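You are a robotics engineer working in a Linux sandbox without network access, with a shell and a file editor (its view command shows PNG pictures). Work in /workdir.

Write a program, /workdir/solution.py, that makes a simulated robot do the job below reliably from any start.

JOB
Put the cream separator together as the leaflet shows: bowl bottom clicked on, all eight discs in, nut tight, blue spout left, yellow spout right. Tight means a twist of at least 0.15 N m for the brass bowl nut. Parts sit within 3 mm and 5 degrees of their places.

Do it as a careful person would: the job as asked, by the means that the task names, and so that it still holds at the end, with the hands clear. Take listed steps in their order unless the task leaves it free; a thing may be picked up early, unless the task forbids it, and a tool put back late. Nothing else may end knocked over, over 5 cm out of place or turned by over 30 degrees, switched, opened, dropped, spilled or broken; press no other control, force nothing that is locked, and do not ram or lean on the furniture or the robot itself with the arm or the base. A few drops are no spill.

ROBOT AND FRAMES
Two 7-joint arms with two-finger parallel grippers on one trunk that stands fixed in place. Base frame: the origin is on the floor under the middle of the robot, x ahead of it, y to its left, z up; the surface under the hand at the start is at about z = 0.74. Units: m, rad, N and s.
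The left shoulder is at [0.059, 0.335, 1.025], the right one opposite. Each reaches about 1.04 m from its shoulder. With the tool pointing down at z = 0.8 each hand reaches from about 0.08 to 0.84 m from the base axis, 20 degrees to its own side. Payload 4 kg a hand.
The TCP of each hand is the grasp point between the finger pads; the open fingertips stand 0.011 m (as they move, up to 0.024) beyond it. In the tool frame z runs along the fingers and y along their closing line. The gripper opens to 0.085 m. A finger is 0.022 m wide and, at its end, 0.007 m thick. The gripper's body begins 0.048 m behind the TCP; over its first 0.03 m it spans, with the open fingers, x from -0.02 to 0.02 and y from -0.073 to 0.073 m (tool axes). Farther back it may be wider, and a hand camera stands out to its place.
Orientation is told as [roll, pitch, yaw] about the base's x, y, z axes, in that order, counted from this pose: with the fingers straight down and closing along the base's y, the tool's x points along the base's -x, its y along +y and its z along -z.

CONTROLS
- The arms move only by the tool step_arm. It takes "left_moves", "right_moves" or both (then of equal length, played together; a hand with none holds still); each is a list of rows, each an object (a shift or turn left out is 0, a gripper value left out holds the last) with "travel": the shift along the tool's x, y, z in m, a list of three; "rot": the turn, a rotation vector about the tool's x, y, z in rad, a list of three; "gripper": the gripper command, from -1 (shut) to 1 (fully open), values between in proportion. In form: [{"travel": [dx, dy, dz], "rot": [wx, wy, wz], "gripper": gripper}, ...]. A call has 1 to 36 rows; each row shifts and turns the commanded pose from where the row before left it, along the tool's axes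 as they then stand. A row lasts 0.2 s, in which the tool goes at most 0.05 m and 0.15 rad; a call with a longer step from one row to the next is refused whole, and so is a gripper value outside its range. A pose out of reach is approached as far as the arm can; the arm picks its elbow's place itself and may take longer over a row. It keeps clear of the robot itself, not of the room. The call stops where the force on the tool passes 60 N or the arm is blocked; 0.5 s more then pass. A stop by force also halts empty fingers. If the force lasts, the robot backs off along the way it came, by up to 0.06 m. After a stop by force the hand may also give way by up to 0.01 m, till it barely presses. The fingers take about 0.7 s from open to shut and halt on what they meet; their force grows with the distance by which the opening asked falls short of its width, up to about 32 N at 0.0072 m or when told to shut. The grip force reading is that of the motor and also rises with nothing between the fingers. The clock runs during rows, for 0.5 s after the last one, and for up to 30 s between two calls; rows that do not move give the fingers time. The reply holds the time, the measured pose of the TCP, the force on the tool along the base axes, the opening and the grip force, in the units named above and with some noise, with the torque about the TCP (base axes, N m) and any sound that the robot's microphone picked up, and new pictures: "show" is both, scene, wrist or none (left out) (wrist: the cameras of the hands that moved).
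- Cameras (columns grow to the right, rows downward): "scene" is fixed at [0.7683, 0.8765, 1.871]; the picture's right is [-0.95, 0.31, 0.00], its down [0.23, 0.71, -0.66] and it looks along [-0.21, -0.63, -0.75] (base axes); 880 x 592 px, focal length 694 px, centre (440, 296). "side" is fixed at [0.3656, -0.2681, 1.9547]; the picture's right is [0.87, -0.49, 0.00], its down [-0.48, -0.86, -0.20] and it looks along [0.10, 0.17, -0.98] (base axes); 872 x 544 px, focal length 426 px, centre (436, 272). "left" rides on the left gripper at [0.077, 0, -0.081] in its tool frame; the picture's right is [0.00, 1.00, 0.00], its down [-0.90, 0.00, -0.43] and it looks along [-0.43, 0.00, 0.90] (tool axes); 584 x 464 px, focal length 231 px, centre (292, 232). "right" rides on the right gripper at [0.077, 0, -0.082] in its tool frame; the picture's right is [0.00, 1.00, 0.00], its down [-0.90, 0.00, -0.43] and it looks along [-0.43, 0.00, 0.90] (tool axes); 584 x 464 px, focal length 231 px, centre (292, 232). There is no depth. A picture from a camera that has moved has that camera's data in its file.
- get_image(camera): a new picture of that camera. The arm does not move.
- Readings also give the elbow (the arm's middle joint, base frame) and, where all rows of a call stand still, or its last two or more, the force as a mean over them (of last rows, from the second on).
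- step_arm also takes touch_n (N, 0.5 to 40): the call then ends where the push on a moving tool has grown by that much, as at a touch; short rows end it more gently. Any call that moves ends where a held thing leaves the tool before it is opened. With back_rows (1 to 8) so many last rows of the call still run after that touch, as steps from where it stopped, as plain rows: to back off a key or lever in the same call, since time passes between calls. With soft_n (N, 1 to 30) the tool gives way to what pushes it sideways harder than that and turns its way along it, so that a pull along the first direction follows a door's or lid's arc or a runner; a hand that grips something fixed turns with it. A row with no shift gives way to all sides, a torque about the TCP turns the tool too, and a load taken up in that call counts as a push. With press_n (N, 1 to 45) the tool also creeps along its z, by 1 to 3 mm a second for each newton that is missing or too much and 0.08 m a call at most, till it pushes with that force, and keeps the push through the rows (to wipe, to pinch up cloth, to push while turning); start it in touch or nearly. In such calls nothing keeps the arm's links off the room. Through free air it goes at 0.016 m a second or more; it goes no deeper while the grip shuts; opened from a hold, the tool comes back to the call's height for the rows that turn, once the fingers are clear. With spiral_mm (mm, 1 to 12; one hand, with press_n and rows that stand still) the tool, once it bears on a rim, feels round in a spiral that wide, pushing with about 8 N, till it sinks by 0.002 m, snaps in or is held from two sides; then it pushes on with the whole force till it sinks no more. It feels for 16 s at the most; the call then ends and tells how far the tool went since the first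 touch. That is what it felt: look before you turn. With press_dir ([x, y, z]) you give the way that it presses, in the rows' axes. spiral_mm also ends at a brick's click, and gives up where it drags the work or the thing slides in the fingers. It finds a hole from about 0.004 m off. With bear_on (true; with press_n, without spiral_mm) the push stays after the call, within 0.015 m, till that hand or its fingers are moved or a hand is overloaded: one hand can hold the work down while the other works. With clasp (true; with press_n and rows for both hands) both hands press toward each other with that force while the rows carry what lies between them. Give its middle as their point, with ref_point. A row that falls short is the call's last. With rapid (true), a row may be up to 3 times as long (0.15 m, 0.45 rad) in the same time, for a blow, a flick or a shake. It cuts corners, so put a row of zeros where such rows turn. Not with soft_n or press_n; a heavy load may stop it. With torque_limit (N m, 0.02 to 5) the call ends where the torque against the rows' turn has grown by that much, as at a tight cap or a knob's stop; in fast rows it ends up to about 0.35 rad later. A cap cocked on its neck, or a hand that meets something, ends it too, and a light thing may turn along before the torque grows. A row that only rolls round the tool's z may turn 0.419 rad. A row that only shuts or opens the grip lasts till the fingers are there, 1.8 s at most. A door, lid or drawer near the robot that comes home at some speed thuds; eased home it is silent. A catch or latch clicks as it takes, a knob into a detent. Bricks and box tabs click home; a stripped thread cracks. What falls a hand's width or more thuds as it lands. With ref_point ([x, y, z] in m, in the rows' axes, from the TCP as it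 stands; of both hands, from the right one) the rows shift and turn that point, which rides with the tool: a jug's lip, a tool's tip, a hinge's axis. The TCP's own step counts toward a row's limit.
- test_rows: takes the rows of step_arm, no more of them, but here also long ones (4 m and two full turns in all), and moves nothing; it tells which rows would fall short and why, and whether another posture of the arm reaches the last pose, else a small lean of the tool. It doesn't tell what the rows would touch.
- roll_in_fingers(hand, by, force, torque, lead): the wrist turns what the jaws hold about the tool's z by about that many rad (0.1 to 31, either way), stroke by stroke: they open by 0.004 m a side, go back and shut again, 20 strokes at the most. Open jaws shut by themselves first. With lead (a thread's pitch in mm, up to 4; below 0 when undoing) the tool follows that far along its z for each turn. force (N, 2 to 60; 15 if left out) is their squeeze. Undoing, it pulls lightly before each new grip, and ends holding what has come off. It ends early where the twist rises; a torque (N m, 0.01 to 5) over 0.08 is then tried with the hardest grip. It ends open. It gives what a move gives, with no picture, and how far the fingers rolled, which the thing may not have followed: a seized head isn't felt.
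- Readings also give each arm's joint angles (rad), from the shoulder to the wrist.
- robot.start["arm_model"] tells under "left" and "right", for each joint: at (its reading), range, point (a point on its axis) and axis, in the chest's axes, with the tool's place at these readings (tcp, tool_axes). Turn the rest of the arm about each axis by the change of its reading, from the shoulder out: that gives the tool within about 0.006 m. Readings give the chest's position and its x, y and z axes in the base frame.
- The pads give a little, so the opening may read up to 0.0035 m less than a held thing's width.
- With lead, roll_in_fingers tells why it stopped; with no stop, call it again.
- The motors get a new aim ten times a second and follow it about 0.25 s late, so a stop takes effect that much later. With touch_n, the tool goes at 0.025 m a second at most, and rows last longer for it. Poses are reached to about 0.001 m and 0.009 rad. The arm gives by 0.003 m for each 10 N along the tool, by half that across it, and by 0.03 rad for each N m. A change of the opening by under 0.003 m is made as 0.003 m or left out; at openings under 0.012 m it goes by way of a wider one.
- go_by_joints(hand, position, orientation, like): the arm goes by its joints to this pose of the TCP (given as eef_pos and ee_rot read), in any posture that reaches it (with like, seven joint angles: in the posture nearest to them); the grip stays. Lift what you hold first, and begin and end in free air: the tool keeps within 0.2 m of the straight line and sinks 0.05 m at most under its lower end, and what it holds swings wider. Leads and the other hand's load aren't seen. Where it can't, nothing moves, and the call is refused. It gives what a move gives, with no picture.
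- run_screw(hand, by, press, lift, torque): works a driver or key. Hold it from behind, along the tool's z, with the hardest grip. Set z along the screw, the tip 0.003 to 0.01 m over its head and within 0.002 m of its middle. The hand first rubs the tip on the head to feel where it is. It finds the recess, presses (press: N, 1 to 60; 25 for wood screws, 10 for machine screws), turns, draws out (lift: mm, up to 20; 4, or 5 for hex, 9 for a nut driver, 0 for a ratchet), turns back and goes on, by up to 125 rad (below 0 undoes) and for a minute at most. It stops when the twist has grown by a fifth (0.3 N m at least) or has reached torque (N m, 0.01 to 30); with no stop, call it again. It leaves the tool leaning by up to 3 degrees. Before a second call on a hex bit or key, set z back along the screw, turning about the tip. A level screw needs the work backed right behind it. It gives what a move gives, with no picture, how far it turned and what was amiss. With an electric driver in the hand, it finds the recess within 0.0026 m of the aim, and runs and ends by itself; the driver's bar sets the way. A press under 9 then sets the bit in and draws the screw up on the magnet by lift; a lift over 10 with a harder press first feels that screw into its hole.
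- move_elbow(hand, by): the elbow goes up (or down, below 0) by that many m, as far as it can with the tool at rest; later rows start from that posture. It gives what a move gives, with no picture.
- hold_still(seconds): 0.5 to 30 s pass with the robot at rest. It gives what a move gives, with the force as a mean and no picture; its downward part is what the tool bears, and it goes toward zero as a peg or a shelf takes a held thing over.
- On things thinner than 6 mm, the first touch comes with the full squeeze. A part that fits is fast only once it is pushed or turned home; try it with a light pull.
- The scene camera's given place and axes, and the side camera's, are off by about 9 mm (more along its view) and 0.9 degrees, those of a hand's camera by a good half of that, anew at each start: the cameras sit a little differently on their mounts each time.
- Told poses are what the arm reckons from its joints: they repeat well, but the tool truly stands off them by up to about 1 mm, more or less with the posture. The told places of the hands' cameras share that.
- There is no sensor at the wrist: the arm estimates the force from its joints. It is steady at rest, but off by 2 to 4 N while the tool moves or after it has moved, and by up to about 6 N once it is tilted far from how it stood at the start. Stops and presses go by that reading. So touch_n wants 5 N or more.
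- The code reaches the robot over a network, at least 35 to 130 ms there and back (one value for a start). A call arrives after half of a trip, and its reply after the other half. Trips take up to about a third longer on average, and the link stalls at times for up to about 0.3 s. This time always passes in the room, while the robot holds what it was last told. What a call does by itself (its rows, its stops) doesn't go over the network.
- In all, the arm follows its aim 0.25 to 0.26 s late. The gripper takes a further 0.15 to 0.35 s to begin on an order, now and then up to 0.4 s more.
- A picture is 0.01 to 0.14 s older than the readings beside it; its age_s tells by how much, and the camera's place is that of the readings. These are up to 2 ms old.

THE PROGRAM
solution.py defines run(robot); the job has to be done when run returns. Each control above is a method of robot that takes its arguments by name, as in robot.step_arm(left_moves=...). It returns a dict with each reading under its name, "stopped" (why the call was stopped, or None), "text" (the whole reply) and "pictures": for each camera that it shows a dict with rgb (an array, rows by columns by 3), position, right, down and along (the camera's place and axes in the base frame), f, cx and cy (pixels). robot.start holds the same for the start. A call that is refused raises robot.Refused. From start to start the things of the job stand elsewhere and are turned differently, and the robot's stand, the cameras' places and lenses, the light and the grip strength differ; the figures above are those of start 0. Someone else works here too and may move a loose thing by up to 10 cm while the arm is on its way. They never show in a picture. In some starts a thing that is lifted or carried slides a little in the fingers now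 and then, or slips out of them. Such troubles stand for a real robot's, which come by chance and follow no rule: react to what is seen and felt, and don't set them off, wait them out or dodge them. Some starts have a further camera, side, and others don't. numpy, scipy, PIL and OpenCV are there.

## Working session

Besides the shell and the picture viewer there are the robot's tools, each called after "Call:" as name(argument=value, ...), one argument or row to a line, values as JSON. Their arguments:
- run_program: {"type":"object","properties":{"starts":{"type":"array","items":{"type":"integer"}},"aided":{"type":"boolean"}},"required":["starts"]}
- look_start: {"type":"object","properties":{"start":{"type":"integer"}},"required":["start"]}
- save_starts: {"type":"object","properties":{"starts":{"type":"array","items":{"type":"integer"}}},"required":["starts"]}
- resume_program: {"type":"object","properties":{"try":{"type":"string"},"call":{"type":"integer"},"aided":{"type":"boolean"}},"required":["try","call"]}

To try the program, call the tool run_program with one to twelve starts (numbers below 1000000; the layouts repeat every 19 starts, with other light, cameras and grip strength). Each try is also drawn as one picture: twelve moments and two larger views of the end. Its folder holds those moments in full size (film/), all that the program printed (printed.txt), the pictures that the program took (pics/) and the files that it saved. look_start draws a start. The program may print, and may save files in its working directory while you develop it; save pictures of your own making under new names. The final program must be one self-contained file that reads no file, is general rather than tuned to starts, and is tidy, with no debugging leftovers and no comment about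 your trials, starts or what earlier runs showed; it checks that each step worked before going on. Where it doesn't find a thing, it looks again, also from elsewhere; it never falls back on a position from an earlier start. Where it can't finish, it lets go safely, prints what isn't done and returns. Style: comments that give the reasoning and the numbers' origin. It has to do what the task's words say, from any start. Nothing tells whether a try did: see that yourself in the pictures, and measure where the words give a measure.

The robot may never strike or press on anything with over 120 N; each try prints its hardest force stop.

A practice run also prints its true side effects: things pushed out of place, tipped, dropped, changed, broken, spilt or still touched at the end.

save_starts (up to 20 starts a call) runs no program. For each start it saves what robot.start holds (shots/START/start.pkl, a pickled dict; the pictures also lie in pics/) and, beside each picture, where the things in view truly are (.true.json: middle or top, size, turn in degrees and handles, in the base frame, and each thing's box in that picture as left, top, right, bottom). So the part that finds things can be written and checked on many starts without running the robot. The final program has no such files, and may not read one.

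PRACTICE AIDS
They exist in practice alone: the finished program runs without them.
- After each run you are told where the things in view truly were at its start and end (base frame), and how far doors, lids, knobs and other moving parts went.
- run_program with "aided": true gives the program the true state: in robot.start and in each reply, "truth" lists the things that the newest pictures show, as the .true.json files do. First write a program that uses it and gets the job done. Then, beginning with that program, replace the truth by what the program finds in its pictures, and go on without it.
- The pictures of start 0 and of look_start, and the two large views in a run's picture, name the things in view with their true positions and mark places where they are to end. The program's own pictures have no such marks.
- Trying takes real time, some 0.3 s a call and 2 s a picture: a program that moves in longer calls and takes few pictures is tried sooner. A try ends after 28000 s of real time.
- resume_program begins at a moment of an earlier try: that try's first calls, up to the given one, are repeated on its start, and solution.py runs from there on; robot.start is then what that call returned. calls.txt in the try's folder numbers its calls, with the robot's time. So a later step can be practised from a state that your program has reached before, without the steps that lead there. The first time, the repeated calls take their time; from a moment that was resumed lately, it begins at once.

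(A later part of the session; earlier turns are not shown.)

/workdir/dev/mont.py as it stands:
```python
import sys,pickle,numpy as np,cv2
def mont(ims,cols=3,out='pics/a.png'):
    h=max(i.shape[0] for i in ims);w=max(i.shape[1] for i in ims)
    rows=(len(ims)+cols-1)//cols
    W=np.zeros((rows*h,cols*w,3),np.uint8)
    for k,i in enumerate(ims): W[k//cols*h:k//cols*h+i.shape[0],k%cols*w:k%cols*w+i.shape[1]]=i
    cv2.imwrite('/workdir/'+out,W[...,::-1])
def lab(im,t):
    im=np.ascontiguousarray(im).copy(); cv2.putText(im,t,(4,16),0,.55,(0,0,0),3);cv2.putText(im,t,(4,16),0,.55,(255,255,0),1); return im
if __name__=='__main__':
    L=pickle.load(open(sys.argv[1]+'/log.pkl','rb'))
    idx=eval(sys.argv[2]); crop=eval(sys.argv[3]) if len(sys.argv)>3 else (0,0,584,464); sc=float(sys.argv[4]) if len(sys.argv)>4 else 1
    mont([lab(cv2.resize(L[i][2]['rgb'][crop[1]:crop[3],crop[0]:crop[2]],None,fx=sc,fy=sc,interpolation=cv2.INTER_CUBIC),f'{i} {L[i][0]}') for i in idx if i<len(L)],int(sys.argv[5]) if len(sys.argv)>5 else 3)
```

Call:
run_program(
  starts=[146,147,148,149,150,151,152,153,154,155,156,157],
  aided=true,
)

```text
start 146: the program ran to its end; ended at 1485 s after 868 calls; force stops 0; side effects: none; picture: runs/039_start146/film.png
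truly, at the start (base frame, m): red rubber ring middle [0.6, 0.341, 0.748], turned 40.0 degrees; separator disc middle [0.375, 0.089, 0.753], turned -90.0 degrees; separator disc middle [0.342, 0.177, 0.753], turned -96.0 degrees; separator disc middle [0.336, 0.27, 0.753], turned 11.0 degrees; separator disc middle [0.327, 0.422, 0.753], turned -121.0 degrees; separator disc middle [0.468, 0.046, 0.753], turned 176.0 degrees; separator disc middle [0.456, 0.192, 0.753], turned -70.0 degrees; separator disc middle [0.43, 0.283, 0.753], turned -83.0 degrees; separator disc middle [0.429, 0.468, 0.753], turned 33.0 degrees; white top disc middle [0.644, 0.198, 0.758], turned 135.0 degrees; separator bowl hood middle [0.724, 0.008, 0.784], turned -67.0 degrees; blue skim spout middle [0.425, -0.241, 0.786], turned -96.0 degrees; yellow cream spout middle [0.396, -0.478, 0.756], turned 138.0 degrees; white float chamber middle [0.739, -0.148, 0.76], turned 129.0 degrees; red float middle [0.305, -0.061, 0.75], turned -115.0 degrees; steel milk tank middle [0.61, -0.394, 0.773], turned 93.0 degrees
truly, at the end (base frame, m): red rubber ring middle [0.537, -0.031, 0.817], turned -9.0 degrees; separator disc middle [0.538, -0.031, 0.836], turned -83.0 degrees; separator disc middle [0.538, -0.03, 0.848], turned -96.0 degrees; separator disc middle [0.538, -0.03, 0.859], turned 11.0 degrees; separator disc middle [0.538, -0.03, 0.865], turned -172.0 degrees; separator disc middle [0.538, -0.03, 0.83], turned 178.0 degrees; separator disc middle [0.538, -0.03, 0.842], turned -128.0 degrees; separator disc middle [0.538, -0.03, 0.853], turned -142.0 degrees; separator disc middle [0.538, -0.03, 0.871], turned -28.0 degrees; white top disc middle [0.538, -0.03, 0.882],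 turned 47.0 degrees; separator bowl hood middle [0.538, -0.03, 0.864], turned -8.0 degrees; blue skim spout middle [0.538, -0.002, 0.846], turned -91.0 degrees; yellow cream spout middle [0.539, -0.056, 0.902], turned -88.0 degrees; white float chamber middle [0.539, -0.03, 0.932], turned 130.0 degrees; red float middle [0.539, -0.03, 0.935], turned -130.0 degrees; steel milk tank middle [0.539, -0.029, 0.979], turned 96.0 degrees
top disc: stopped in row 5 (left hand): the held thing left the tool; the commanded pose is now the measured one
hood: stopped in row 8 (left hand): the held thing left the tool; the commanded pose is now the measured one
float chamber: stopped in row 4 (right hand): the held thing left the tool; the commanded pose is now the measured one
tank: stopped in row 4 (right hand): the held thing left the tool; the commanded pose is now the measured one
The separator is put together.

start 147: the program ran to its end; ended at 1275 s after 791 calls; force stops 0; side effects: none; picture: runs/039_start147/film.png
truly, at the start (base frame, m): red rubber ring middle [0.733, 0.278, 0.748], turned -31.0 degrees; separator disc middle [0.44, -0.034, 0.753], turned 68.0 degrees; separator disc middle [0.459, 0.089, 0.753], turned 25.0 degrees; separator disc middle [0.455, 0.179, 0.753], turned -4.0 degrees; separator disc middle [0.451, 0.279, 0.753], turned -113.0 degrees; separator disc middle [0.543, -0.034, 0.753], turned -29.0 degrees; separator disc middle [0.551, 0.093, 0.753], turned -95.0 degrees; separator disc middle [0.58, 0.225, 0.753], turned -100.0 degrees; separator disc middle [0.612, 0.384, 0.753], turned -72.0 degrees; white top disc middle [0.777, 0.163, 0.758], turned 176.0 degrees; separator bowl hood middle [0.664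, 0.102, 0.784], turned -97.0 degrees; blue skim spout middle [0.542, -0.295, 0.786], turned -110.0 degrees; yellow cream spout middle [0.512, -0.509, 0.756], turned 26.0 degrees; white float chamber middle [0.838, -0.319, 0.76], turned 1.0 degrees; red float middle [0.872, -0.163, 0.75], turned -44.0 degrees; steel milk tank middle [0.745, -0.554, 0.773], turned -51.0 degrees
truly, at the end (base frame, m): red rubber ring middle [0.638, -0.13, 0.818], turned -63.0 degrees; separator disc middle [0.638, -0.13, 0.836], turned 70.0 degrees; separator disc middle [0.637, -0.131, 0.848], turned 24.0 degrees; separator disc middle [0.637, -0.131, 0.853], turned -4.0 degrees; separator disc middle [0.637, -0.131, 0.865], turned -173.0 degrees; separator disc middle [0.638, -0.13, 0.83], turned -33.0 degrees; separator disc middle [0.637, -0.131, 0.842], turned -99.0 degrees; separator disc middle [0.637, -0.13, 0.859], turned -122.0 degrees; separator disc middle [0.637, -0.131, 0.871], turned -100.0 degrees; white top disc middle [0.637, -0.131, 0.882], turned 146.0 degrees; separator bowl hood middle [0.637, -0.131, 0.865], turned -95.0 degrees; blue skim spout middle [0.64, -0.104, 0.846], turned -93.0 degrees; yellow cream spout middle [0.638, -0.158, 0.902], turned -90.0 degrees; white float chamber middle [0.638, -0.131, 0.932], turned 46.0 degrees; red float middle [0.639, -0.131, 0.935], turned -42.0 degrees; steel milk tank middle [0.638, -0.131, 0.979], turned -33.0 degrees
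disc: the disc has been moved
disc: the disc stays 36 mm too high
The separator is put together.

start 148: the program ran to its end; ended at 1256 s after 765 calls; force stops 0; side effects: none; picture: runs/039_start148/film.png
truly, at the start (base frame, m): red rubber ring middle [0.633, 0.378, 0.742], turned -152.0 degrees; separator disc middle [0.36, 0.035, 0.753], turned 110.0 degrees; separator disc middle [0.355, 0.213, 0.753], turned -37.0 degrees; separator disc middle [0.364, 0.354, 0.753], turned 170.0 degrees; separator disc middle [0.455, 0.484, 0.753], turned 54.0 degrees; separator disc middle [0.456, 0.083, 0.753], turned -86.0 degrees; separator disc middle [0.456, 0.174, 0.753], turned -98.0 degrees; separator disc middle [0.449, 0.291, 0.753], turned -90.0 degrees; separator disc middle [0.448, 0.392, 0.753], turned -90.0 degrees; white top disc middle [0.667, 0.249, 0.758], turned -108.0 degrees; separator bowl hood middle [0.543, 0.235, 0.784], turned -90.0 degrees; blue skim spout middle [0.385, -0.203, 0.786], turned 87.0 degrees; yellow cream spout middle [0.404, -0.478, 0.756], turned -124.0 degrees; white float chamber middle [0.748, -0.093, 0.76], turned 148.0 degrees; red float middle [0.523, -0.208, 0.75], turned -115.0 degrees; steel milk tank middle [0.709, -0.329, 0.773], turned -17.0 degrees
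truly, at the end (base frame, m): red rubber ring middle [0.538, -0.03, 0.818], turned 163.0 degrees; separator disc middle [0.538, -0.03, 0.836], turned 111.0 degrees; separator disc middle [0.538, -0.03, 0.848], turned -36.0 degrees; separator disc middle [0.538, -0.03, 0.859], turned 96.0 degrees; separator disc middle [0.538, -0.03, 0.871], turned -5.0 degrees; separator disc middle [0.539, -0.03, 0.83], turned -95.0 degrees; separator disc middle [0.538, -0.03, 0.842], turned -160.0 degrees; separator disc middle [0.538, -0.03, 0.853], turned -150.0 degrees; separator disc middle [0.538, -0.03, 0.865], turned -150.0 degrees; white top disc middle [0.538, -0.03, 0.882], turned -171.0 degrees; blue skim spout middle [0.54, -0.003, 0.846], turned -93.0 degrees; yellow cream spout middle [0.538, -0.058, 0.902], turned -92.0 degrees; white float chamber middle [0.539, -0.03, 0.932], turned -168.0 degrees; red float middle [0.539, -0.03, 0.935], turned -115.0 degrees; steel milk tank middle [0.539, -0.03, 0.979], turned -2.0 degrees; black tap plug middle [0.538, -0.03, 0.995], turned -112.0 degrees
The separator is put together.

start 149: the program ran to its end; ended at 1232 s after 756 calls; force stops 0; side effects: none; picture: runs/039_start149/film.png
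truly, at the start (base frame, m): red rubber ring middle [0.631, 0.358, 0.748], turned -67.0 degrees; separator disc middle [0.399, 0.012, 0.753], turned -95.0 degrees; separator disc middle [0.412, 0.132, 0.753], turned 70.0 degrees; separator disc middle [0.41, 0.242, 0.753], turned -94.0 degrees; separator disc middle [0.486, 0.424, 0.753], turned 112.0 degrees; separator disc middle [0.489, 0.014, 0.753], turned -82.0 degrees; separator disc middle [0.504, 0.125, 0.753], turned -74.0 degrees; separator disc middle [0.505, 0.224, 0.753], turned -101.0 degrees; separator disc middle [0.511, 0.319, 0.753], turned -99.0 degrees; white top disc middle [0.623, 0.194, 0.758], turned 97.0 degrees; separator bowl hood middle [0.814, -0.102, 0.784], turned 93.0 degrees; blue skim spout middle [0.43, -0.293, 0.786], turned 79.0 degrees; yellow cream spout middle [0.462, -0.509, 0.756], turned -175.0 degrees; white float chamber middle [0.705, -0.261, 0.76], turned -55.0 degrees; red float middle [0.556, -0.259, 0.75], turned 19.0 degrees; steel milk tank middle [0.772, -0.534, 0.773], turned -146.0 degrees
truly, at the end (base frame, m): red rubber ring middle [0.588, -0.08, 0.817], turned -126.0 degrees; separator disc middle [0.588, -0.081, 0.836], turned -97.0 degrees; separator disc middle [0.588, -0.08, 0.848], turned 69.0 degrees; separator disc middle [0.588, -0.081, 0.859], turned -95.0 degrees; separator disc middle [0.589, -0.08, 0.871], turned 68.0 degrees; separator disc middle [0.589, -0.08, 0.83], turned -92.0 degrees; separator disc middle [0.588, -0.08, 0.842], turned -66.0 degrees; separator disc middle [0.588, -0.08, 0.853], turned -114.0 degrees; separator disc middle [0.588, -0.081, 0.865], turned -143.0 degrees; white top disc middle [0.589, -0.08, 0.882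], turned 38.0 degrees; separator bowl hood middle [0.589, -0.08, 0.864], turned 92.0 degrees; blue skim spout middle [0.589, -0.054, 0.846], turned -89.0 degrees; yellow cream spout middle [0.588, -0.108, 0.902], turned -91.0 degrees; white float chamber middle [0.588, -0.081, 0.932], turned -56.0 degrees; red float middle [0.588, -0.081, 0.935], turned 34.0 degrees; steel milk tank middle [0.589, -0.08, 0.979], turned -146.0 degrees
The separator is put together.

start 150: the program ran to its end; ended at 1308 s after 805 calls; force stops 0; side effects: none; picture: runs/039_start150/film.png
truly, at the start (base frame, m): red rubber ring middle [0.647, 0.453, 0.742], turned 141.0 degrees; separator disc middle [0.334, 0.099, 0.753], turned 87.0 degrees; separator disc middle [0.346, 0.186, 0.753], turned -102.0 degrees; separator disc middle [0.352, 0.32, 0.753], turned 77.0 degrees; separator disc middle [0.414, 0.548, 0.753], turned -176.0 degrees; separator disc middle [0.446, 0.124, 0.753], turned 15.0 degrees; separator disc middle [0.454, 0.237, 0.753], turned -85.0 degrees; separator disc middle [0.44, 0.325, 0.753], turned -86.0 degrees; separator disc middle [0.411, 0.449, 0.753], turned 139.0 degrees; white top disc middle [0.647, 0.303, 0.758], turned 126.0 degrees; separator bowl hood middle [0.544, 0.275, 0.784], turned -90.0 degrees; blue skim spout middle [0.429, -0.161, 0.786], turned -86.0 degrees; yellow cream spout middle [0.499, -0.423, 0.756], turned 110.0 degrees; white float chamber middle [0.765, -0.167, 0.76], turned -77.0 degrees; red float middle [0.591, -0.125, 0.75], turned 17.0 degrees; steel milk tank middle [0.756, -0.343, 0.773], turned 112.0 degrees
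truly, at the end (base frame, m): red rubber ring middle [0.538, 0.019, 0.817], turned 98.0 degrees; separator disc middle [0.538, 0.02, 0.836], turned 90.0 degrees; separator disc middle [0.538, 0.02, 0.848], turned -112.0 degrees; separator disc middle [0.538, 0.019, 0.859], turned 15.0 degrees; separator disc middle [0.539, 0.02, 0.871], turned 124.0 degrees; separator disc middle [0.538, 0.02, 0.83], turned -50.0 degrees; separator disc middle [0.538, 0.02, 0.842], turned -145.0 degrees; separator disc middle [0.538, 0.02, 0.853], turned -146.0 degrees; separator disc middle [0.538, 0.02, 0.865], turned 79.0 degrees; white top disc middle [0.538, 0.019, 0.882], turned 66.0 degrees; separator bowl hood middle [0.538, 0.019, 0.864], turned -150.0 degrees; blue skim spout middle [0.538, 0.048, 0.846], turned -91.0 degrees; yellow cream spout middle [0.539, -0.008, 0.902], turned -88.0 degrees; white float chamber middle [0.538, 0.019, 0.932], turned -92.0 degrees; red float middle [0.537, 0.019, 0.935], turned 137.0 degrees; steel milk tank middle [0.539, 0.019, 0.979], turned 138.0 degrees
The separator is put together.

start 151: the program ran to its end; ended at 1492 s after 922 calls; force stops 0; side effects: none; picture: runs/039_start151/film.png
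truly, at the start (base frame, m): red rubber ring middle [0.665, 0.502, 0.742], turned 60.0 degrees; separator disc middle [0.435, 0.138, 0.753], turned -39.0 degrees; separator disc middle [0.443, 0.249, 0.753], turned -95.0 degrees; separator disc middle [0.448, 0.331, 0.753], turned -94.0 degrees; separator disc middle [0.458, 0.425, 0.753], turned 130.0 degrees; separator disc middle [0.527, 0.115, 0.753], turned 91.0 degrees; separator disc middle [0.56, 0.237, 0.753], turned -95.0 degrees; separator disc middle [0.542, 0.322, 0.753], turned -102.0 degrees; separator disc middle [0.561, 0.428, 0.753], turned -92.0 degrees; white top disc middle [0.675, 0.31, 0.758], turned -71.0 degrees; separator bowl hood middle [0.775, 0.044, 0.784], turned -175.0 degrees; blue skim spout middle [0.488, -0.188, 0.786], turned -80.0 degrees; yellow cream spout middle [0.526, -0.381, 0.756], turned 32.0 degrees; white float chamber middle [0.86, -0.167, 0.76], turned -171.0 degrees; red float middle [0.699, -0.191, 0.75], turned 105.0 degrees; steel milk tank middle [0.78, -0.44, 0.773], turned 12.0 degrees
truly, at the end (base frame, m): red rubber ring middle [0.638, 0.02, 0.817], turned 43.0 degrees; separator disc middle [0.638, 0.02, 0.842], turned -84.0 degrees; separator disc middle [0.639, 0.019, 0.848], turned -110.0 degrees; separator disc middle [0.638, 0.02, 0.859], turned -110.0 degrees; separator disc middle [0.638, 0.019, 0.871], turned 109.0 degrees; separator disc middle [0.638, 0.019, 0.83], turned 84.0 degrees; separator disc middle [0.638, 0.02, 0.836], turned -114.0 degrees; separator disc middle [0.638, 0.02, 0.853], turned -117.0 degrees; separator disc middle [0.639, 0.02, 0.865], turned -106.0 degrees; white top disc middle [0.638, 0.02, 0.882], turned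 -83.0 degrees; separator bowl hood middle [0.638, 0.019, 0.864], turned -175.0 degrees; blue skim spout middle [0.639, 0.047, 0.846], turned -93.0 degrees; yellow cream spout middle [0.637, -0.009, 0.902], turned -91.0 degrees; white float chamber middle [0.637, 0.019, 0.932], turned -155.0 degrees; red float middle [0.64, 0.015, 0.942], turned 69.0 degrees; steel milk tank middle [0.78, -0.44, 0.773], turned 12.0 degrees
disc: stopped in row 3 (left hand): the held thing left the tool; the commanded pose is now the measured one
disc: the disc has been moved
hood: stopped in row 4 (left hand): the held thing left the tool; the commanded pose is now the measured one
float: stopped in row 19 (right hand): the held thing left the tool; the commanded pose is now the measured one
float: no way is found to pick up the float
float: not where it was: float
Gave up: the float couldn't be put in. Not done: float, tank, plug

start 152: the program ran to its end; ended at 1320 s after 819 calls; force stops 0; side effects: none; picture: runs/039_start152/film.png
truly, at the start (base frame, m): red rubber ring middle [0.745, 0.288, 0.742], turned -81.0 degrees; separator disc middle [0.444, -0.046, 0.753], turned 99.0 degrees; separator disc middle [0.454, 0.143, 0.753], turned -173.0 degrees; separator disc middle [0.426, 0.234, 0.753], turned -94.0 degrees; separator disc middle [0.494, 0.368, 0.753], turned 121.0 degrees; separator disc middle [0.542, -0.039, 0.753], turned -163.0 degrees; separator disc middle [0.54, 0.102, 0.753], turned -94.0 degrees; separator disc middle [0.523, 0.232, 0.753], turned -7.0 degrees; separator disc middle [0.619, 0.344, 0.753], turned -34.0 degrees; white top disc middle [0.772, 0.171, 0.758], turned -125.0 degrees; separator bowl hood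 middle [0.648, 0.144, 0.784], turned -91.0 degrees; blue skim spout middle [0.467, -0.339, 0.786], turned -112.0 degrees; yellow cream spout middle [0.504, -0.588, 0.756], turned -107.0 degrees; white float chamber middle [0.806, -0.314, 0.76], turned -18.0 degrees; red float middle [0.76, -0.12, 0.75], turned -51.0 degrees; steel milk tank middle [0.676, -0.552, 0.773], turned 87.0 degrees
truly, at the end (base frame, m): red rubber ring middle [0.638, -0.13, 0.818], turned -109.0 degrees; separator disc middle [0.639, -0.13, 0.836], turned 96.0 degrees; separator disc middle [0.638, -0.13, 0.848], turned 142.0 degrees; separator disc middle [0.638, -0.13, 0.859], turned -109.0 degrees; separator disc middle [0.638, -0.131, 0.871], turned 70.0 degrees; separator disc middle [0.638, -0.13, 0.83], turned -168.0 degrees; separator disc middle [0.638, -0.131, 0.842], turned -67.0 degrees; separator disc middle [0.638, -0.13, 0.853], turned -7.0 degrees; separator disc middle [0.638, -0.131, 0.865], turned -71.0 degrees; white top disc middle [0.638, -0.131, 0.882], turned -155.0 degrees; separator bowl hood middle [0.638, -0.13, 0.864], turned -106.0 degrees; blue skim spout middle [0.638, -0.103, 0.846], turned -87.0 degrees; yellow cream spout middle [0.638, -0.157, 0.902], turned -91.0 degrees; white float chamber middle [0.637, -0.129, 0.932], turned -4.0 degrees; red float middle [0.637, -0.129, 0.935], turned -66.0 degrees; steel milk tank middle [0.637, -0.13, 0.979], turned 115.0 degrees
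The separator is put together.

start 153: the program ran to its end; ended at 1316 s after 782 calls; force stops 0; side effects: sep disc is still touched; picture: runs/039_start153/film.png
truly, at the start (base frame, m): red rubber ring middle [0.52, 0.374, 0.742], turned 166.0 degrees; separator disc middle [0.39, -0.07, 0.753], turned -86.0 degrees; separator disc middle [0.417, 0.018, 0.753], turned -77.0 degrees; separator disc middle [0.391, 0.144, 0.753], turned -2.0 degrees; separator disc middle [0.398, 0.256, 0.753], turned -158.0 degrees; separator disc middle [0.51, -0.015, 0.753], turned -92.0 degrees; separator disc middle [0.514, 0.096, 0.753], turned -93.0 degrees; separator disc middle [0.505, 0.181, 0.753], turned -90.0 degrees; separator disc middle [0.503, 0.263, 0.753], turned -90.0 degrees; white top disc middle [0.633, 0.123, 0.758], turned -89.0 degrees; separator bowl hood middle [0.704, 0.245, 0.784], turned 95.0 degrees; blue skim spout middle [0.439, -0.368, 0.786], turned -86.0 degrees; yellow cream spout middle [0.454, -0.577, 0.756], turned -48.0 degrees; white float chamber middle [0.731, -0.245, 0.76], turned -73.0 degrees; red float middle [0.578, -0.32, 0.75], turned -68.0 degrees; steel milk tank middle [0.703, -0.47, 0.773], turned -145.0 degrees
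truly, at the end (base frame, m): red rubber ring middle [0.588, -0.13, 0.817], turned 123.0 degrees; separator disc middle [0.588, -0.13, 0.836], turned -103.0 degrees; separator disc middle [0.588, -0.13, 0.842], turned -76.0 degrees; separator disc middle [0.391, 0.144, 0.753], turned -2.0 degrees; separator disc middle [0.398, 0.256, 0.753], turned -158.0 degrees; separator disc middle [0.588, -0.131, 0.83], turned -88.0 degrees; separator disc middle [0.588, -0.13, 0.848], turned -112.0 degrees; separator disc middle [0.587, -0.131, 0.87], turned 174.0 degrees; separator disc middle [0.503, 0.263, 0.753], turned -90.0 degrees; white top disc middle [0.588, -0.13, 0.859], turned -102.0 degrees; separator bowl hood middle [0.704, 0.245, 0.784], turned 95.0 degrees; blue skim spout middle [0.439, -0.368, 0.786], turned -86.0 degrees; yellow cream spout middle [0.454, -0.577, 0.756], turned -48.0 degrees; white float chamber middle [0.731, -0.245, 0.76], turned -73.0 degrees; red float middle [0.578, -0.32, 0.75], turned -68.0 degrees; steel milk tank middle [0.703, -0.47, 0.773], turned -145.0 degrees
disc: the disc stays 10 mm too high
disc: the disc stays 10 mm too high
disc: the disc stays 10 mm too high
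disc: the disc stays 10 mm too high
disc: the disc stays 10 mm too high
disc: the disc stays 10 mm too high
disc: the disc stays 10 mm too high
disc: the disc stays 10 mm too high
disc: the disc stays 10 mm too high
disc: the disc stays 11 mm too high
disc: the disc stays 11 mm too high
disc: the disc stays 11 mm too high
disc: the disc stays 10 mm too high
disc: the disc stays 11 mm too high
disc: the disc stays 11 mm too high
disc: the disc stays 11 mm too high
disc: the disc stays 10 mm too high
disc: the disc stays 10 mm too high
disc: the disc stays 10 mm too high
disc: the disc stays 10 mm too high
disc: stopped in row 11 (right hand): the held thing left the tool; the commanded pose is now the measured one
disc: the disc stays 10 mm too high
Gave up: the disc couldn't be put in. Not done: disc, disc, disc, top disc, hood, nut, blue spout, yellow spout, float chamber, float, tank, plug
The right hand stays where it is: no clear way for the right hand

start 154: the program ran to its end; ended at 1759 s after 1026 calls; force stops 0; side effects: none; picture: runs/039_start154/film.png
truly, at the start (base frame, m): red rubber ring middle [0.779, 0.324, 0.742], turned 161.0 degrees; separator disc middle [0.456, 0.047, 0.753], turned -137.0 degrees; separator disc middle [0.463, 0.138, 0.753], turned -90.0 degrees; separator disc middle [0.472, 0.216, 0.753], turned -96.0 degrees; separator disc middle [0.448, 0.357, 0.753], turned -112.0 degrees; separator disc middle [0.585, 0.057, 0.753], turned -91.0 degrees; separator disc middle [0.553, 0.152, 0.753], turned -91.0 degrees; separator disc middle [0.555, 0.231, 0.753], turned -90.0 degrees; separator disc middle [0.547, 0.341, 0.753], turned -97.0 degrees; white top disc middle [0.739, 0.11, 0.758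], turned 173.0 degrees; separator bowl hood middle [0.64, 0.201, 0.784], turned -89.0 degrees; blue skim spout middle [0.482, -0.262, 0.786], turned -82.0 degrees; yellow cream spout middle [0.524, -0.555, 0.756], turned -137.0 degrees; white float chamber middle [0.854, -0.166, 0.76], turned 19.0 degrees; red float middle [0.684, -0.194, 0.75], turned 99.0 degrees; steel milk tank middle [0.759, -0.427, 0.773], turned 155.0 degrees
truly, at the end (base frame, m): red rubber ring middle [0.638, -0.08, 0.818], turned 123.0 degrees; separator disc middle [0.637, -0.08, 0.836], turned -174.0 degrees; separator disc middle [0.637, -0.08, 0.848], turned -114.0 degrees; separator disc middle [0.638, -0.08, 0.859], turned -90.0 degrees; separator disc middle [0.637, -0.08, 0.871], turned -107.0 degrees; separator disc middle [0.638, -0.08, 0.83], turned -92.0 degrees; separator disc middle [0.637, -0.08, 0.842], turned -86.0 degrees; separator disc middle [0.637, -0.08, 0.853], turned -84.0 degrees; separator disc middle [0.637, -0.08, 0.865], turned -123.0 degrees; white top disc middle [0.638, -0.08, 0.882], turned 145.0 degrees; separator bowl hood middle [0.638, -0.08, 0.864], turned -103.0 degrees; blue skim spout middle [0.638, -0.053, 0.846], turned -91.0 degrees; yellow cream spout middle [0.638, -0.107, 0.902], turned -89.0 degrees; white float chamber middle [0.637, -0.078, 0.932], turned 21.0 degrees; steel milk tank middle [0.637, -0.079, 0.979], turned -174.0 degrees; black tap plug middle [0.637, -0.079, 0.995], turned 137.0 degrees
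bowl bottom: no clear way for the right hand
hood: the hood isn't seen to have reached its seat
The separator is put together. The seat of the disc may be amiss.

start 155: the program ran to its end; ended at 1178 s after 717 calls; force stops 0; side effects: none; picture: runs/039_start155/film.png
truly, at the start (base frame, m): red rubber ring middle [0.681, 0.457, 0.748], turned -86.0 degrees; separator disc middle [0.454, 0.115, 0.753], turned -58.0 degrees; separator disc middle [0.454, 0.216, 0.753], turned 122.0 degrees; separator disc middle [0.446, 0.348, 0.753], turned -88.0 degrees; separator disc middle [0.441, 0.444, 0.753], turned -133.0 degrees; separator disc middle [0.566, 0.141, 0.753], turned -130.0 degrees; separator disc middle [0.562, 0.24, 0.753], turned -80.0 degrees; separator disc middle [0.565, 0.34, 0.753], turned -79.0 degrees; separator disc middle [0.553, 0.473, 0.753], turned -51.0 degrees; white top disc middle [0.773, 0.256, 0.758], turned -5.0 degrees; separator bowl hood middle [0.672, 0.273, 0.784], turned -66.0 degrees; blue skim spout middle [0.488, -0.188, 0.786], turned -80.0 degrees; yellow cream spout middle [0.567, -0.351, 0.756], turned 22.0 degrees; white float chamber middle [0.729, -0.17, 0.76], turned -171.0 degrees; red float middle [0.78, -0.006, 0.75], turned -122.0 degrees; steel milk tank middle [0.876, -0.356, 0.773], turned 166.0 degrees
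truly, at the end (base frame, m): red rubber ring middle [0.638, 0.02, 0.818], turned -97.0 degrees; separator disc middle [0.638, 0.019, 0.836], turned -57.0 degrees; separator disc middle [0.638, 0.02, 0.848], turned 90.0 degrees; separator disc middle [0.638, 0.019, 0.859], turned -120.0 degrees; separator disc middle [0.638, 0.019, 0.871], turned -163.0 degrees; separator disc middle [0.638, 0.019, 0.83], turned -141.0 degrees; separator disc middle [0.637, 0.02, 0.842], turned -95.0 degrees; separator disc middle [0.638, 0.019, 0.853], turned -108.0 degrees; separator disc middle [0.638, 0.019, 0.865], turned -81.0 degrees; white top disc middle [0.638, 0.02, 0.882], turned -21.0 degrees; separator bowl hood middle [0.638, 0.019, 0.864], turned -96.0 degrees; blue skim spout middle [0.638, 0.046, 0.846], turned -89.0 degrees; yellow cream spout middle [0.64, -0.008, 0.902], turned -87.0 degrees; white float chamber middle [0.638, 0.02, 0.932], turned -172.0 degrees; red float middle [0.637, 0.02, 0.935], turned -137.0 degrees; steel milk tank middle [0.637, 0.02, 0.979], turned -147.0 degrees
The separator is put together.

start 156: the program ran to its end; ended at 1266 s after 801 calls; force stops 0; side effects: none; picture: runs/039_start156/film.png
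truly, at the start (base frame, m): red rubber ring middle [0.628, 0.366, 0.742], turned -131.0 degrees; separator disc middle [0.364, 0.092, 0.753], turned 4.0 degrees; separator disc middle [0.369, 0.202, 0.753], turned -92.0 degrees; separator disc middle [0.344, 0.291, 0.753], turned -93.0 degrees; separator disc middle [0.342, 0.398, 0.753], turned -89.0 degrees; separator disc middle [0.467, 0.081, 0.753], turned -138.0 degrees; separator disc middle [0.463, 0.189, 0.753], turned -95.0 degrees; separator disc middle [0.463, 0.294, 0.753], turned -95.0 degrees; separator disc middle [0.486, 0.431, 0.753], turned -88.0 degrees; white top disc middle [0.671, 0.202, 0.758], turned 163.0 degrees; separator bowl hood middle [0.561, 0.203, 0.784], turned 97.0 degrees; blue skim spout middle [0.415, -0.191, 0.786], turned -2.0 degrees; yellow cream spout middle [0.434, -0.477, 0.756], turned -158.0 degrees; white float chamber middle [0.729, -0.186, 0.76], turned -85.0 degrees; red float middle [0.592, -0.182, 0.75], turned -80.0 degrees; steel milk tank middle [0.623, -0.409, 0.773], turned 90.0 degrees
truly, at the end (base frame, m): red rubber ring middle [0.538, -0.029, 0.818], turned -145.0 degrees; separator disc middle [0.539, -0.03, 0.836], turned 8.0 degrees; separator disc middle [0.538, -0.03, 0.848], turned -152.0 degrees; separator disc middle [0.538, -0.03, 0.859], turned -153.0 degrees; separator disc middle [0.538, -0.03, 0.871], turned -149.0 degrees; separator disc middle [0.538, -0.03, 0.83], turned -142.0 degrees; separator disc middle [0.538, -0.03, 0.842], turned -155.0 degrees; separator disc middle [0.538, -0.031, 0.853], turned -155.0 degrees; separator disc middle [0.539, -0.03, 0.865], turned -148.0 degrees; white top disc middle [0.538, -0.031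, 0.882], turned 163.0 degrees; separator bowl hood middle [0.539, -0.03, 0.864], turned 67.0 degrees; blue skim spout middle [0.538, -0.002, 0.846], turned -91.0 degrees; yellow cream spout middle [0.54, -0.058, 0.902], turned -88.0 degrees; white float chamber middle [0.538, -0.03, 0.932], turned -85.0 degrees; red float middle [0.537, -0.03, 0.935], turned -111.0 degrees; steel milk tank middle [0.537, -0.03, 0.979], turned 90.0 degrees
rubber ring: stopped in row 24 (left hand): the held thing left the tool; the commanded pose is now the measured one
The separator is put together.

start 157: the program ran to its end; ended at 1293 s after 770 calls; force stops 0; side effects: none; picture: runs/039_start157/film.png
truly, at the start (base frame, m): red rubber ring middle [0.695, 0.303, 0.742], turned 74.0 degrees; separator disc middle [0.374, 0.039, 0.753], turned -92.0 degrees; separator disc middle [0.388, 0.128, 0.753], turned -85.0 degrees; separator disc middle [0.401, 0.242, 0.753], turned -92.0 degrees; separator disc middle [0.447, 0.421, 0.753], turned -126.0 degrees; separator disc middle [0.519, 0.054, 0.753], turned -14.0 degrees; separator disc middle [0.487, 0.149, 0.753], turned -89.0 degrees; separator disc middle [0.505, 0.231, 0.753], turned -90.0 degrees; separator disc middle [0.49, 0.319, 0.753], turned -59.0 degrees; white top disc middle [0.71, 0.122, 0.758], turned -41.0 degrees; separator bowl hood middle [0.593, 0.185, 0.784], turned -90.0 degrees; blue skim spout middle [0.427, -0.235, 0.786], turned -96.0 degrees; yellow cream spout middle [0.504, -0.533, 0.756], turned 95.0 degrees; white float chamber middle [0.811, -0.192, 0.76], turned -139.0 degrees; red float middle [0.631, -0.231, 0.75], turned -137.0 degrees; steel milk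 tank middle [0.694, -0.466, 0.773], turned 38.0 degrees
truly, at the end (base frame, m): red rubber ring middle [0.588, -0.08, 0.817], turned 30.0 degrees; separator disc middle [0.588, -0.08, 0.836], turned -84.0 degrees; separator disc middle [0.588, -0.08, 0.848], turned -85.0 degrees; separator disc middle [0.587, -0.081, 0.859], turned -92.0 degrees; separator disc middle [0.588, -0.08, 0.871], turned -142.0 degrees; separator disc middle [0.587, -0.081, 0.83], turned -8.0 degrees; separator disc middle [0.588, -0.08, 0.842], turned -83.0 degrees; separator disc middle [0.588, -0.08, 0.853], turned -130.0 degrees; separator disc middle [0.589, -0.08, 0.865], turned -98.0 degrees; white top disc middle [0.588, -0.08, 0.882], turned -100.0 degrees; separator bowl hood middle [0.588, -0.08, 0.864], turned -120.0 degrees; blue skim spout middle [0.589, -0.054, 0.846], turned -90.0 degrees; yellow cream spout middle [0.587, -0.109, 0.902], turned -91.0 degrees; white float chamber middle [0.587, -0.08, 0.932], turned -139.0 degrees; red float middle [0.587, -0.081, 0.935], turned -166.0 degrees; steel milk tank middle [0.587, -0.08, 0.979], turned 81.0 degrees
disc: the disc isn't seen to have reached its seat
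The separator is put together.
```

```bash
cd /workdir; cat dev/an.sh; dev/an.sh 039_start153 170 70
```

```text
#!/bin/sh
# anomalies of runs: an.sh 020 [width]
for d in /workdir/runs/$1*; do echo "== $(basename $d) $(grep '^\[' $d/dev.txt | tail -1 | cut -d' ' -f1)"
awk '/^\[[0-9|]*\] [A-Z]/{cur=$2 $3} /!!|NUDGE|UNSEEN|CANNOT|SPIRAL|STOP|FOUND|heard|Error|hook error|stopped:/ && !/heard: snap|torque asked/{ $1=$1; print cur ": " $0}' $d/dev.txt | uniq -f2 | cut -c1-${2:-190} | head -${3:-14}; done
== 039_start153 [1316|5865]
DISCright: [539|1632] SPIRAL [ 0.9 -0.5 117.4] stopped in row 2 (right hand): it sank and bears again, or is held fro
DISCright: [539|1632] !! disc: the disc stays 10 mm too high
DISCright: [561|1820] SPIRAL [ 0.1 -0.3 117.2] stopped in row 2 (right hand): it sank and bears again, or is held fro
DISCright: [561|1820] !! disc: the disc stays 10 mm too high
DISCright: [585|2014] SPIRAL [ 0.6 -0.2 117.6] stopped in row 2 (right hand): it sank and bears again, or is held fro
DISCright: [585|2014] !! disc: the disc stays 10 mm too high
DISCright: [608|2196] SPIRAL [ 0.6 -0.7 117.3] stopped in row 2 (right hand): it sank and bears again, or is held fro
DISCright: [608|2196] !! disc: the disc stays 10 mm too high
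DISCright: [611|2224] held right c1.2 (0.586,-0.132,0.975 f45 l5) (0.438,0.039,0.785 f44 l4) STOP tilt 0>0>0
DISCright: [668|2470] SPIRAL [ 0.4 -0.2 117.5] stopped in row 2 (right hand): it sank and bears again, or is held fro
DISCright: [668|2470] !! disc: the disc stays 10 mm too high
DISCright: [689|2606] SPIRAL [ -0. -1.7 117.6] stopped in row 2 (right hand): it sank and bears again, or is held fro
DISCright: [689|2606] !! disc: the disc stays 10 mm too high
DISCright: [713|2764] SPIRAL [ -0.2 -1. 116.9] stopped in row 2 (right hand): it sank and bears again, or is held fro
DISCright: [713|2764] !! disc: the disc stays 10 mm too high
DISCright: [735|2912] SPIRAL [ 0.1 -0.5 117.2] stopped in row 2 (right hand): it sank and bears again, or is held fro
DISCright: [735|2912] !! disc: the disc stays 10 mm too high
DISCright: [738|2934] held right c1.2 (0.584,-0.133,0.975 f44 l4) (0.437,0.038,0.785 f44 l3) STOP tilt 0>0>0
DISCright: [804|3301] SPIRAL [ 0.1 -0.3 117.4]
DISCright: [804|3301] !! disc: the disc stays 10 mm too high
DISCright: [827|3476] SPIRAL [ 0.4 -0.4 117.7] stopped in row 2 (right hand): it sank and bears again, or is held fro
DISCright: [827|3476] !! disc: the disc stays 11 mm too high
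DISCright: [859|3749] SPIRAL [ 0.8 -0.5 117.7]
DISCright: [859|3749] !! disc: the disc stays 11 mm too high
DISCright: [891|4043] SPIRAL [ 0.6 -0.2 117.5]
DISCright: [891|4043] !! disc: the disc stays 11 mm too high
DISCright: [895|4076] held right c1.2 (0.586,-0.128,0.972 f42 l2) (0.439,0.040,0.785 f44 l2) STOP tilt 0>0>0
DISCright: [947|4312] SPIRAL [ 0.6 -0.7 117.7] stopped in row 2 (right hand): it sank and bears again, or is held fro
DISCright: [947|4312] !! disc: the disc stays 10 mm too high
DISCright: [970|4448] SPIRAL [ 0.6 -0.2 117.7] stopped in row 2 (right hand): it sank and bears again, or is held fro
DISCright: [970|4448] !! disc: the disc stays 11 mm too high
DISCright: [1001|4646] SPIRAL [ 0. -0.5 117.5]
DISCright: [1001|4646] !! disc: the disc stays 11 mm too high
DISCright: [1033|4833] SPIRAL [ 0.5 -0.1 117.6]
DISCright: [1033|4833] !! disc: the disc stays 11 mm too high
DISCright: [1038|4855] held right c1.2 (0.588,-0.130,0.974 f41 l2) (0.439,0.040,0.785 f44 l2) STOP tilt 0>0>0
DISCright: [1094|5042] SPIRAL [ 0.4 -0.7 117.4] stopped in row 2 (right hand): it sank and bears again, or is held fro
DISCright: [1094|5042] !! disc: the disc stays 10 mm too high
DISCright: [1117|5188] SPIRAL [ -0. -0.6 117.4] stopped in row 2 (right hand): it sank and bears again, or is held fro
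DISCright: [1117|5188] !! disc: the disc stays 10 mm too high
DISCright: [1139|5335] SPIRAL [ 0.3 -0.8 117.6] stopped in row 2 (right hand): it sank and bears again, or is held fro
DISCright: [1139|5335] !! disc: the disc stays 10 mm too high
DISCright: [1162|5464] SPIRAL [ 0.2 -0.4 117.3] stopped in row 2 (right hand): it sank and bears again, or is held fro
DISCright: [1162|5464] !! disc: the disc stays 10 mm too high
DISCright: [1166|5483] held right c1.2 (0.585,-0.132,0.974 f44 l4) (0.438,0.039,0.785 f45 l3) STOP tilt 0>0>0
DISCright: [1199|5555] !! disc: stopped in row 11 (right hand): the held thing left the tool; the commanded pose is now the measured one
DISCright: [1210|5574] FOUND [('disc', array([528.5, -43.8, 753. ]), 180, False)]
DISCleft: [1217|5586] DISC left c6.5 (0.524,-0.036,0.768 f-59 l69) (0.427,0.053,0.778 f-45 l34) STOP tilt 179>75>0
DISCleft: [1241|5629] held left c6.2 (0.525,-0.034,0.803 f-60 l69) (0.439,0.052,0.776 f-90 l44) STOP tilt 179>65>0
DISCright: [1316|5864] SPIRAL [ -0.5 -0.3 117.4] stopped in row 2 (right hand): it sank and bears again, or is held fro
DISCright: [1316|5864] !! disc: the disc stays 10 mm too high
DISCright: [1316|5864] !! Gave up: the disc couldn't be put in. Not done: disc, disc, disc, top disc, hood, nut, blue spout, yellow spout, float chamber, float, tank, plu
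DISCright: [1316|5865] !! The right hand stays where it is: no clear way for the right hand
```

```bash
cd /workdir; grep -n "FLOAT" runs/039_start151/dev.txt | head -2; n=$(grep -n "FLOAT" runs/039_start151/dev.txt | head -1 | cut -d: -f1); tail -n +$((n-6)) runs/039_start151/dev.txt | cut -c1-200 | head -70; cat dev/rv.py
```

```text
213:[1153|4429] FLOAT CHAMBER right c0.6 (0.852,-0.223,0.786 f0 l29) (0.644,-0.037,0.958 f14 l29)  seat
223:[1192|4531] FLOAT right c0.3 (0.698,-0.191,0.780 f0 l15) (0.636,0.019,0.964 f45 l14)  seat
[1144|4402]   lower  [  0.2  -0.  146.1] [-1.7 -1.4 -1.6]
[1144|4403]   fingers 0.76 v153 err [-0.6 -0.  -0.6] tilt 0.2/0 op 3.5 chg [-0.  -0.   0.1] 0.1
[1150|4420]   host 0.68 moved [-0.  -0.1] at [636.8  19.8]
[1150|4421]   check1 0.82 v154 off [-0.7 -0.8  0.2] axis [-0.7 -0.5] tilt 0.9 turn 0 seat err [-0.2  1.7  0. ] tilt 0.0/0
[1153|4427]   host 0.70 moved [ 0.1 -0.5] at [636.9  19.4]
[1153|4427]   check2 0.88 v155 off [-0.4 -0.5 -0.8] axis [-0.4 -0.2] tilt 0.5 turn 0 seat err [-0.1  1.2 -0. ] tilt 0.0/0
[1153|4429] FLOAT CHAMBER right c0.6 (0.852,-0.223,0.786 f0 l29) (0.644,-0.037,0.958 f14 l29)  seat
[1157|4435]   inspect v156 0.85 err [-0.4  0.7  0. ] tilt 0.0/0 
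[1170|4462]   fingers 0.80 v158 err [-0.4  0.4 -0.2] tilt 0.6/1 op 3.2 chg [-1.7  0.4 -1.4] 1.5
[1170|4463]   held right c0.6 (0.851,-0.223,0.821 f0 l30) (0.644,-0.036,0.958 f13 l30)  seat
[1177|4483]   fingers 0.78 v159 err [-0.6  0.5 -0. ] tilt 2.2/3 op 2.9 chg [0.7 0.1 0.7] 2.3
[1177|4483]   host 0.75 moved [-0.2  0. ] at [636.7  19.4]
[1184|4499]   lower  [  0.1  -0.  172.2] [-1.1 -1.9  0.8]
[1184|4501]   fingers 0.81 v160 err [-0.2  0.  -0.5] tilt 0.9/1 op 2.9 chg [-0.  -0.1  0.3] 0.8
[1189|4523]   check1 0.86 v161 off [ 0.  -0.1 -0.6] axis [ 0.  -0.1] tilt 0.6  seat err [-0.3  0.4  0. ] tilt 0.0/0
[1192|4529]   check2 0.90 v162 off [ 0.1 -0.1 -0.5] axis [ 0.1 -0.1] tilt 0.4  seat err [-0.3  0.4  0. ] tilt 0.0/0
[1192|4531] FLOAT right c0.3 (0.698,-0.191,0.780 f0 l15) (0.636,0.019,0.964 f45 l14)  seat
[1196|4538]   inspect v163 0.78 err [-0.3  0.2  0.5] tilt 0.0/0 
[1205|4555]   fingers 0.66 v165 err [0.1 0.6 0.9] tilt 0.5/0 op 15.7 chg [ 0.1 -0.1 -0.1] 0.5
[1205|4556]   held right c0.3 (0.698,-0.191,0.815 f0 l15) (0.636,0.019,0.964 f15 l15)  seat
[1212|4575]      ['stopped in row 19 (right hand): the held thing left the tool; the commanded pose is now the measured one']
[1212|4575] !! float: stopped in row 19 (right hand): the held thing left the tool; the commanded pose is now the measured one
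[1273|4705]   FOUND [('hood', array([636.7,  19.4, 864.5]), 0, False)]
[1301|4751]   FOUND [('float', array([837.4, 579.7, 750.5]), 0, False)]
[1301|4751]   NOWAY
[1301|4751]   MADE ROOM False
[1301|4751] !! float: no way is found to pick up the float
[1329|4799]   FOUND [('hood', array([636.7,  19.4, 864.5]), 0, False)]
[1365|4855]   FOUND [('hood', array([636.7,  19.4, 864.5]), 0, False)]
[1411|4924]   FOUND [('float', array([ 562.7, -608.2,  752.5]), 151, False)]
[1411|4934] FLOAT right c5.7 (0.559,-0.598,0.763 f-79 l61) (0.492,-0.160,0.775 f0 l32)  STOP tilt 150>57>0
[1433|4961] !! float: not where it was: float
[1485|5046]   FOUND [('hood', array([636.7,  19.4, 864.5]), 0, False)]
[1485|5046] !! Gave up: the float couldn't be put in. Not done: float, tank, plug
[1491|5053] END peak MB 227 cpu 130
"""views of real-solution runs"""
import sys,pickle,glob,time,numpy as np
sys.path.insert(0,'/workdir/dev')
from mont import mont,lab
for f in sorted(glob.glob('/workdir/src/[1-7]_*.py')): exec(compile(open(f).read(),f,'exec'))
np.set_printoptions(precision=1,suppress=True,linewidth=200)
KINDS={k.name:k for k in list(globals().values()) if isinstance(k,Kind)}
class Run:
    def __init__(s,run):
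        s.dir=glob.glob(f'/workdir/runs/{run}')[0]; s.L=[]
        for name in sorted(glob.glob(s.dir+'/views*.pkl')):
            f=open(name,'rb')
            while f.peek(1):
                r=pickle.load(f); s.L+=r if isinstance(r,list) else [r]
        assert s.L
        s.hands={}
        for side in ('left','right'):
            h=s.hands[side]=Hand(None,{side+'_ee_rot':[0,0,0],side+'_eef_pos':[0,0,0]},side); last=[r for r in s.L if r['side']==side]
            if last: h.mount=last[-1]['mount']; h.camera=last[-1]['camera']
    def rgb(s,n): return cv2.imdecode(s.L[n]['picture']['rgb'],1)
    def view(s,n):
        r=s.L[n]; h=s.hands[r['side']]; h.readings=r['st']; h.brown=h.brown
        v=View(dict(r['picture'],rgb=s.rgb(n)),h); v.rgb=s.rgb(n); v.n=n; return v
    def things(s,n):
        out=[]
        for name,pose,fitted,held in s.L[n]['things']:
            t=Thing(KINDS[name],pose.copy(),fitted); t.held=held; out.append(t)
        return out
def over(v,things,sc=2,crop=None,others=None,mask=False,gap=4):
    im=v.rgb.copy()
    if mask: im[~v.free]=(im[~v.free]*.6+[0,80,0]).astype(np.uint8)
    im=cv2.resize(im,None,fx=sc,fy=sc,interpolation=cv2.INTER_CUBIC)
    for t in things:
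        P,n=v.lines(t,[o for o in (others or things) if o is not t],gap)
        for x,y in ((v.project(P)[0]+.5)*sc-.5).round().astype(int): im[max(y-(sc>2),0):y+1,max(x-(sc>2),0):x+1]=(255,0,255)
    if crop is not None: im=im[int(max(crop[1],0)*sc):int(crop[3]*sc),int(max(crop[0],0)*sc):int(crop[2]*sc)]
    return im
def zoom(v,t,size=420,others=None,k=1.05,draw=True):
    u,d=v.project(t.middle); r=min(t.kind.bound*v.focal/d*k,290); sc=size/(2*r)
    return over(v,([t] if draw is True else draw or []),sc,(u[0]-r,u[1]-r,u[0]+r,u[1]+r),others)[:size,:size]
def sheet(ims,cols,path='/tmp/o.png',names=None):
    H=max(i.shape[0] for i in ims); W=max(i.shape[1] for i in ims); rows=-(-len(ims)//cols)
    out=np.zeros((rows*H,cols*W,3),np.uint8)
    for n,i in enumerate(ims):
        y,x=n//cols*H,n%cols*W; out[y:y+i.shape[0],x:x+i.shape[1]]=i
        if names: cv2.putText(out,str(names[n]),(x+3,y+14),0,.45,(255,255,0),1,cv2.LINE_AA)
    cv2.imwrite(path,out[...,::-1])
```

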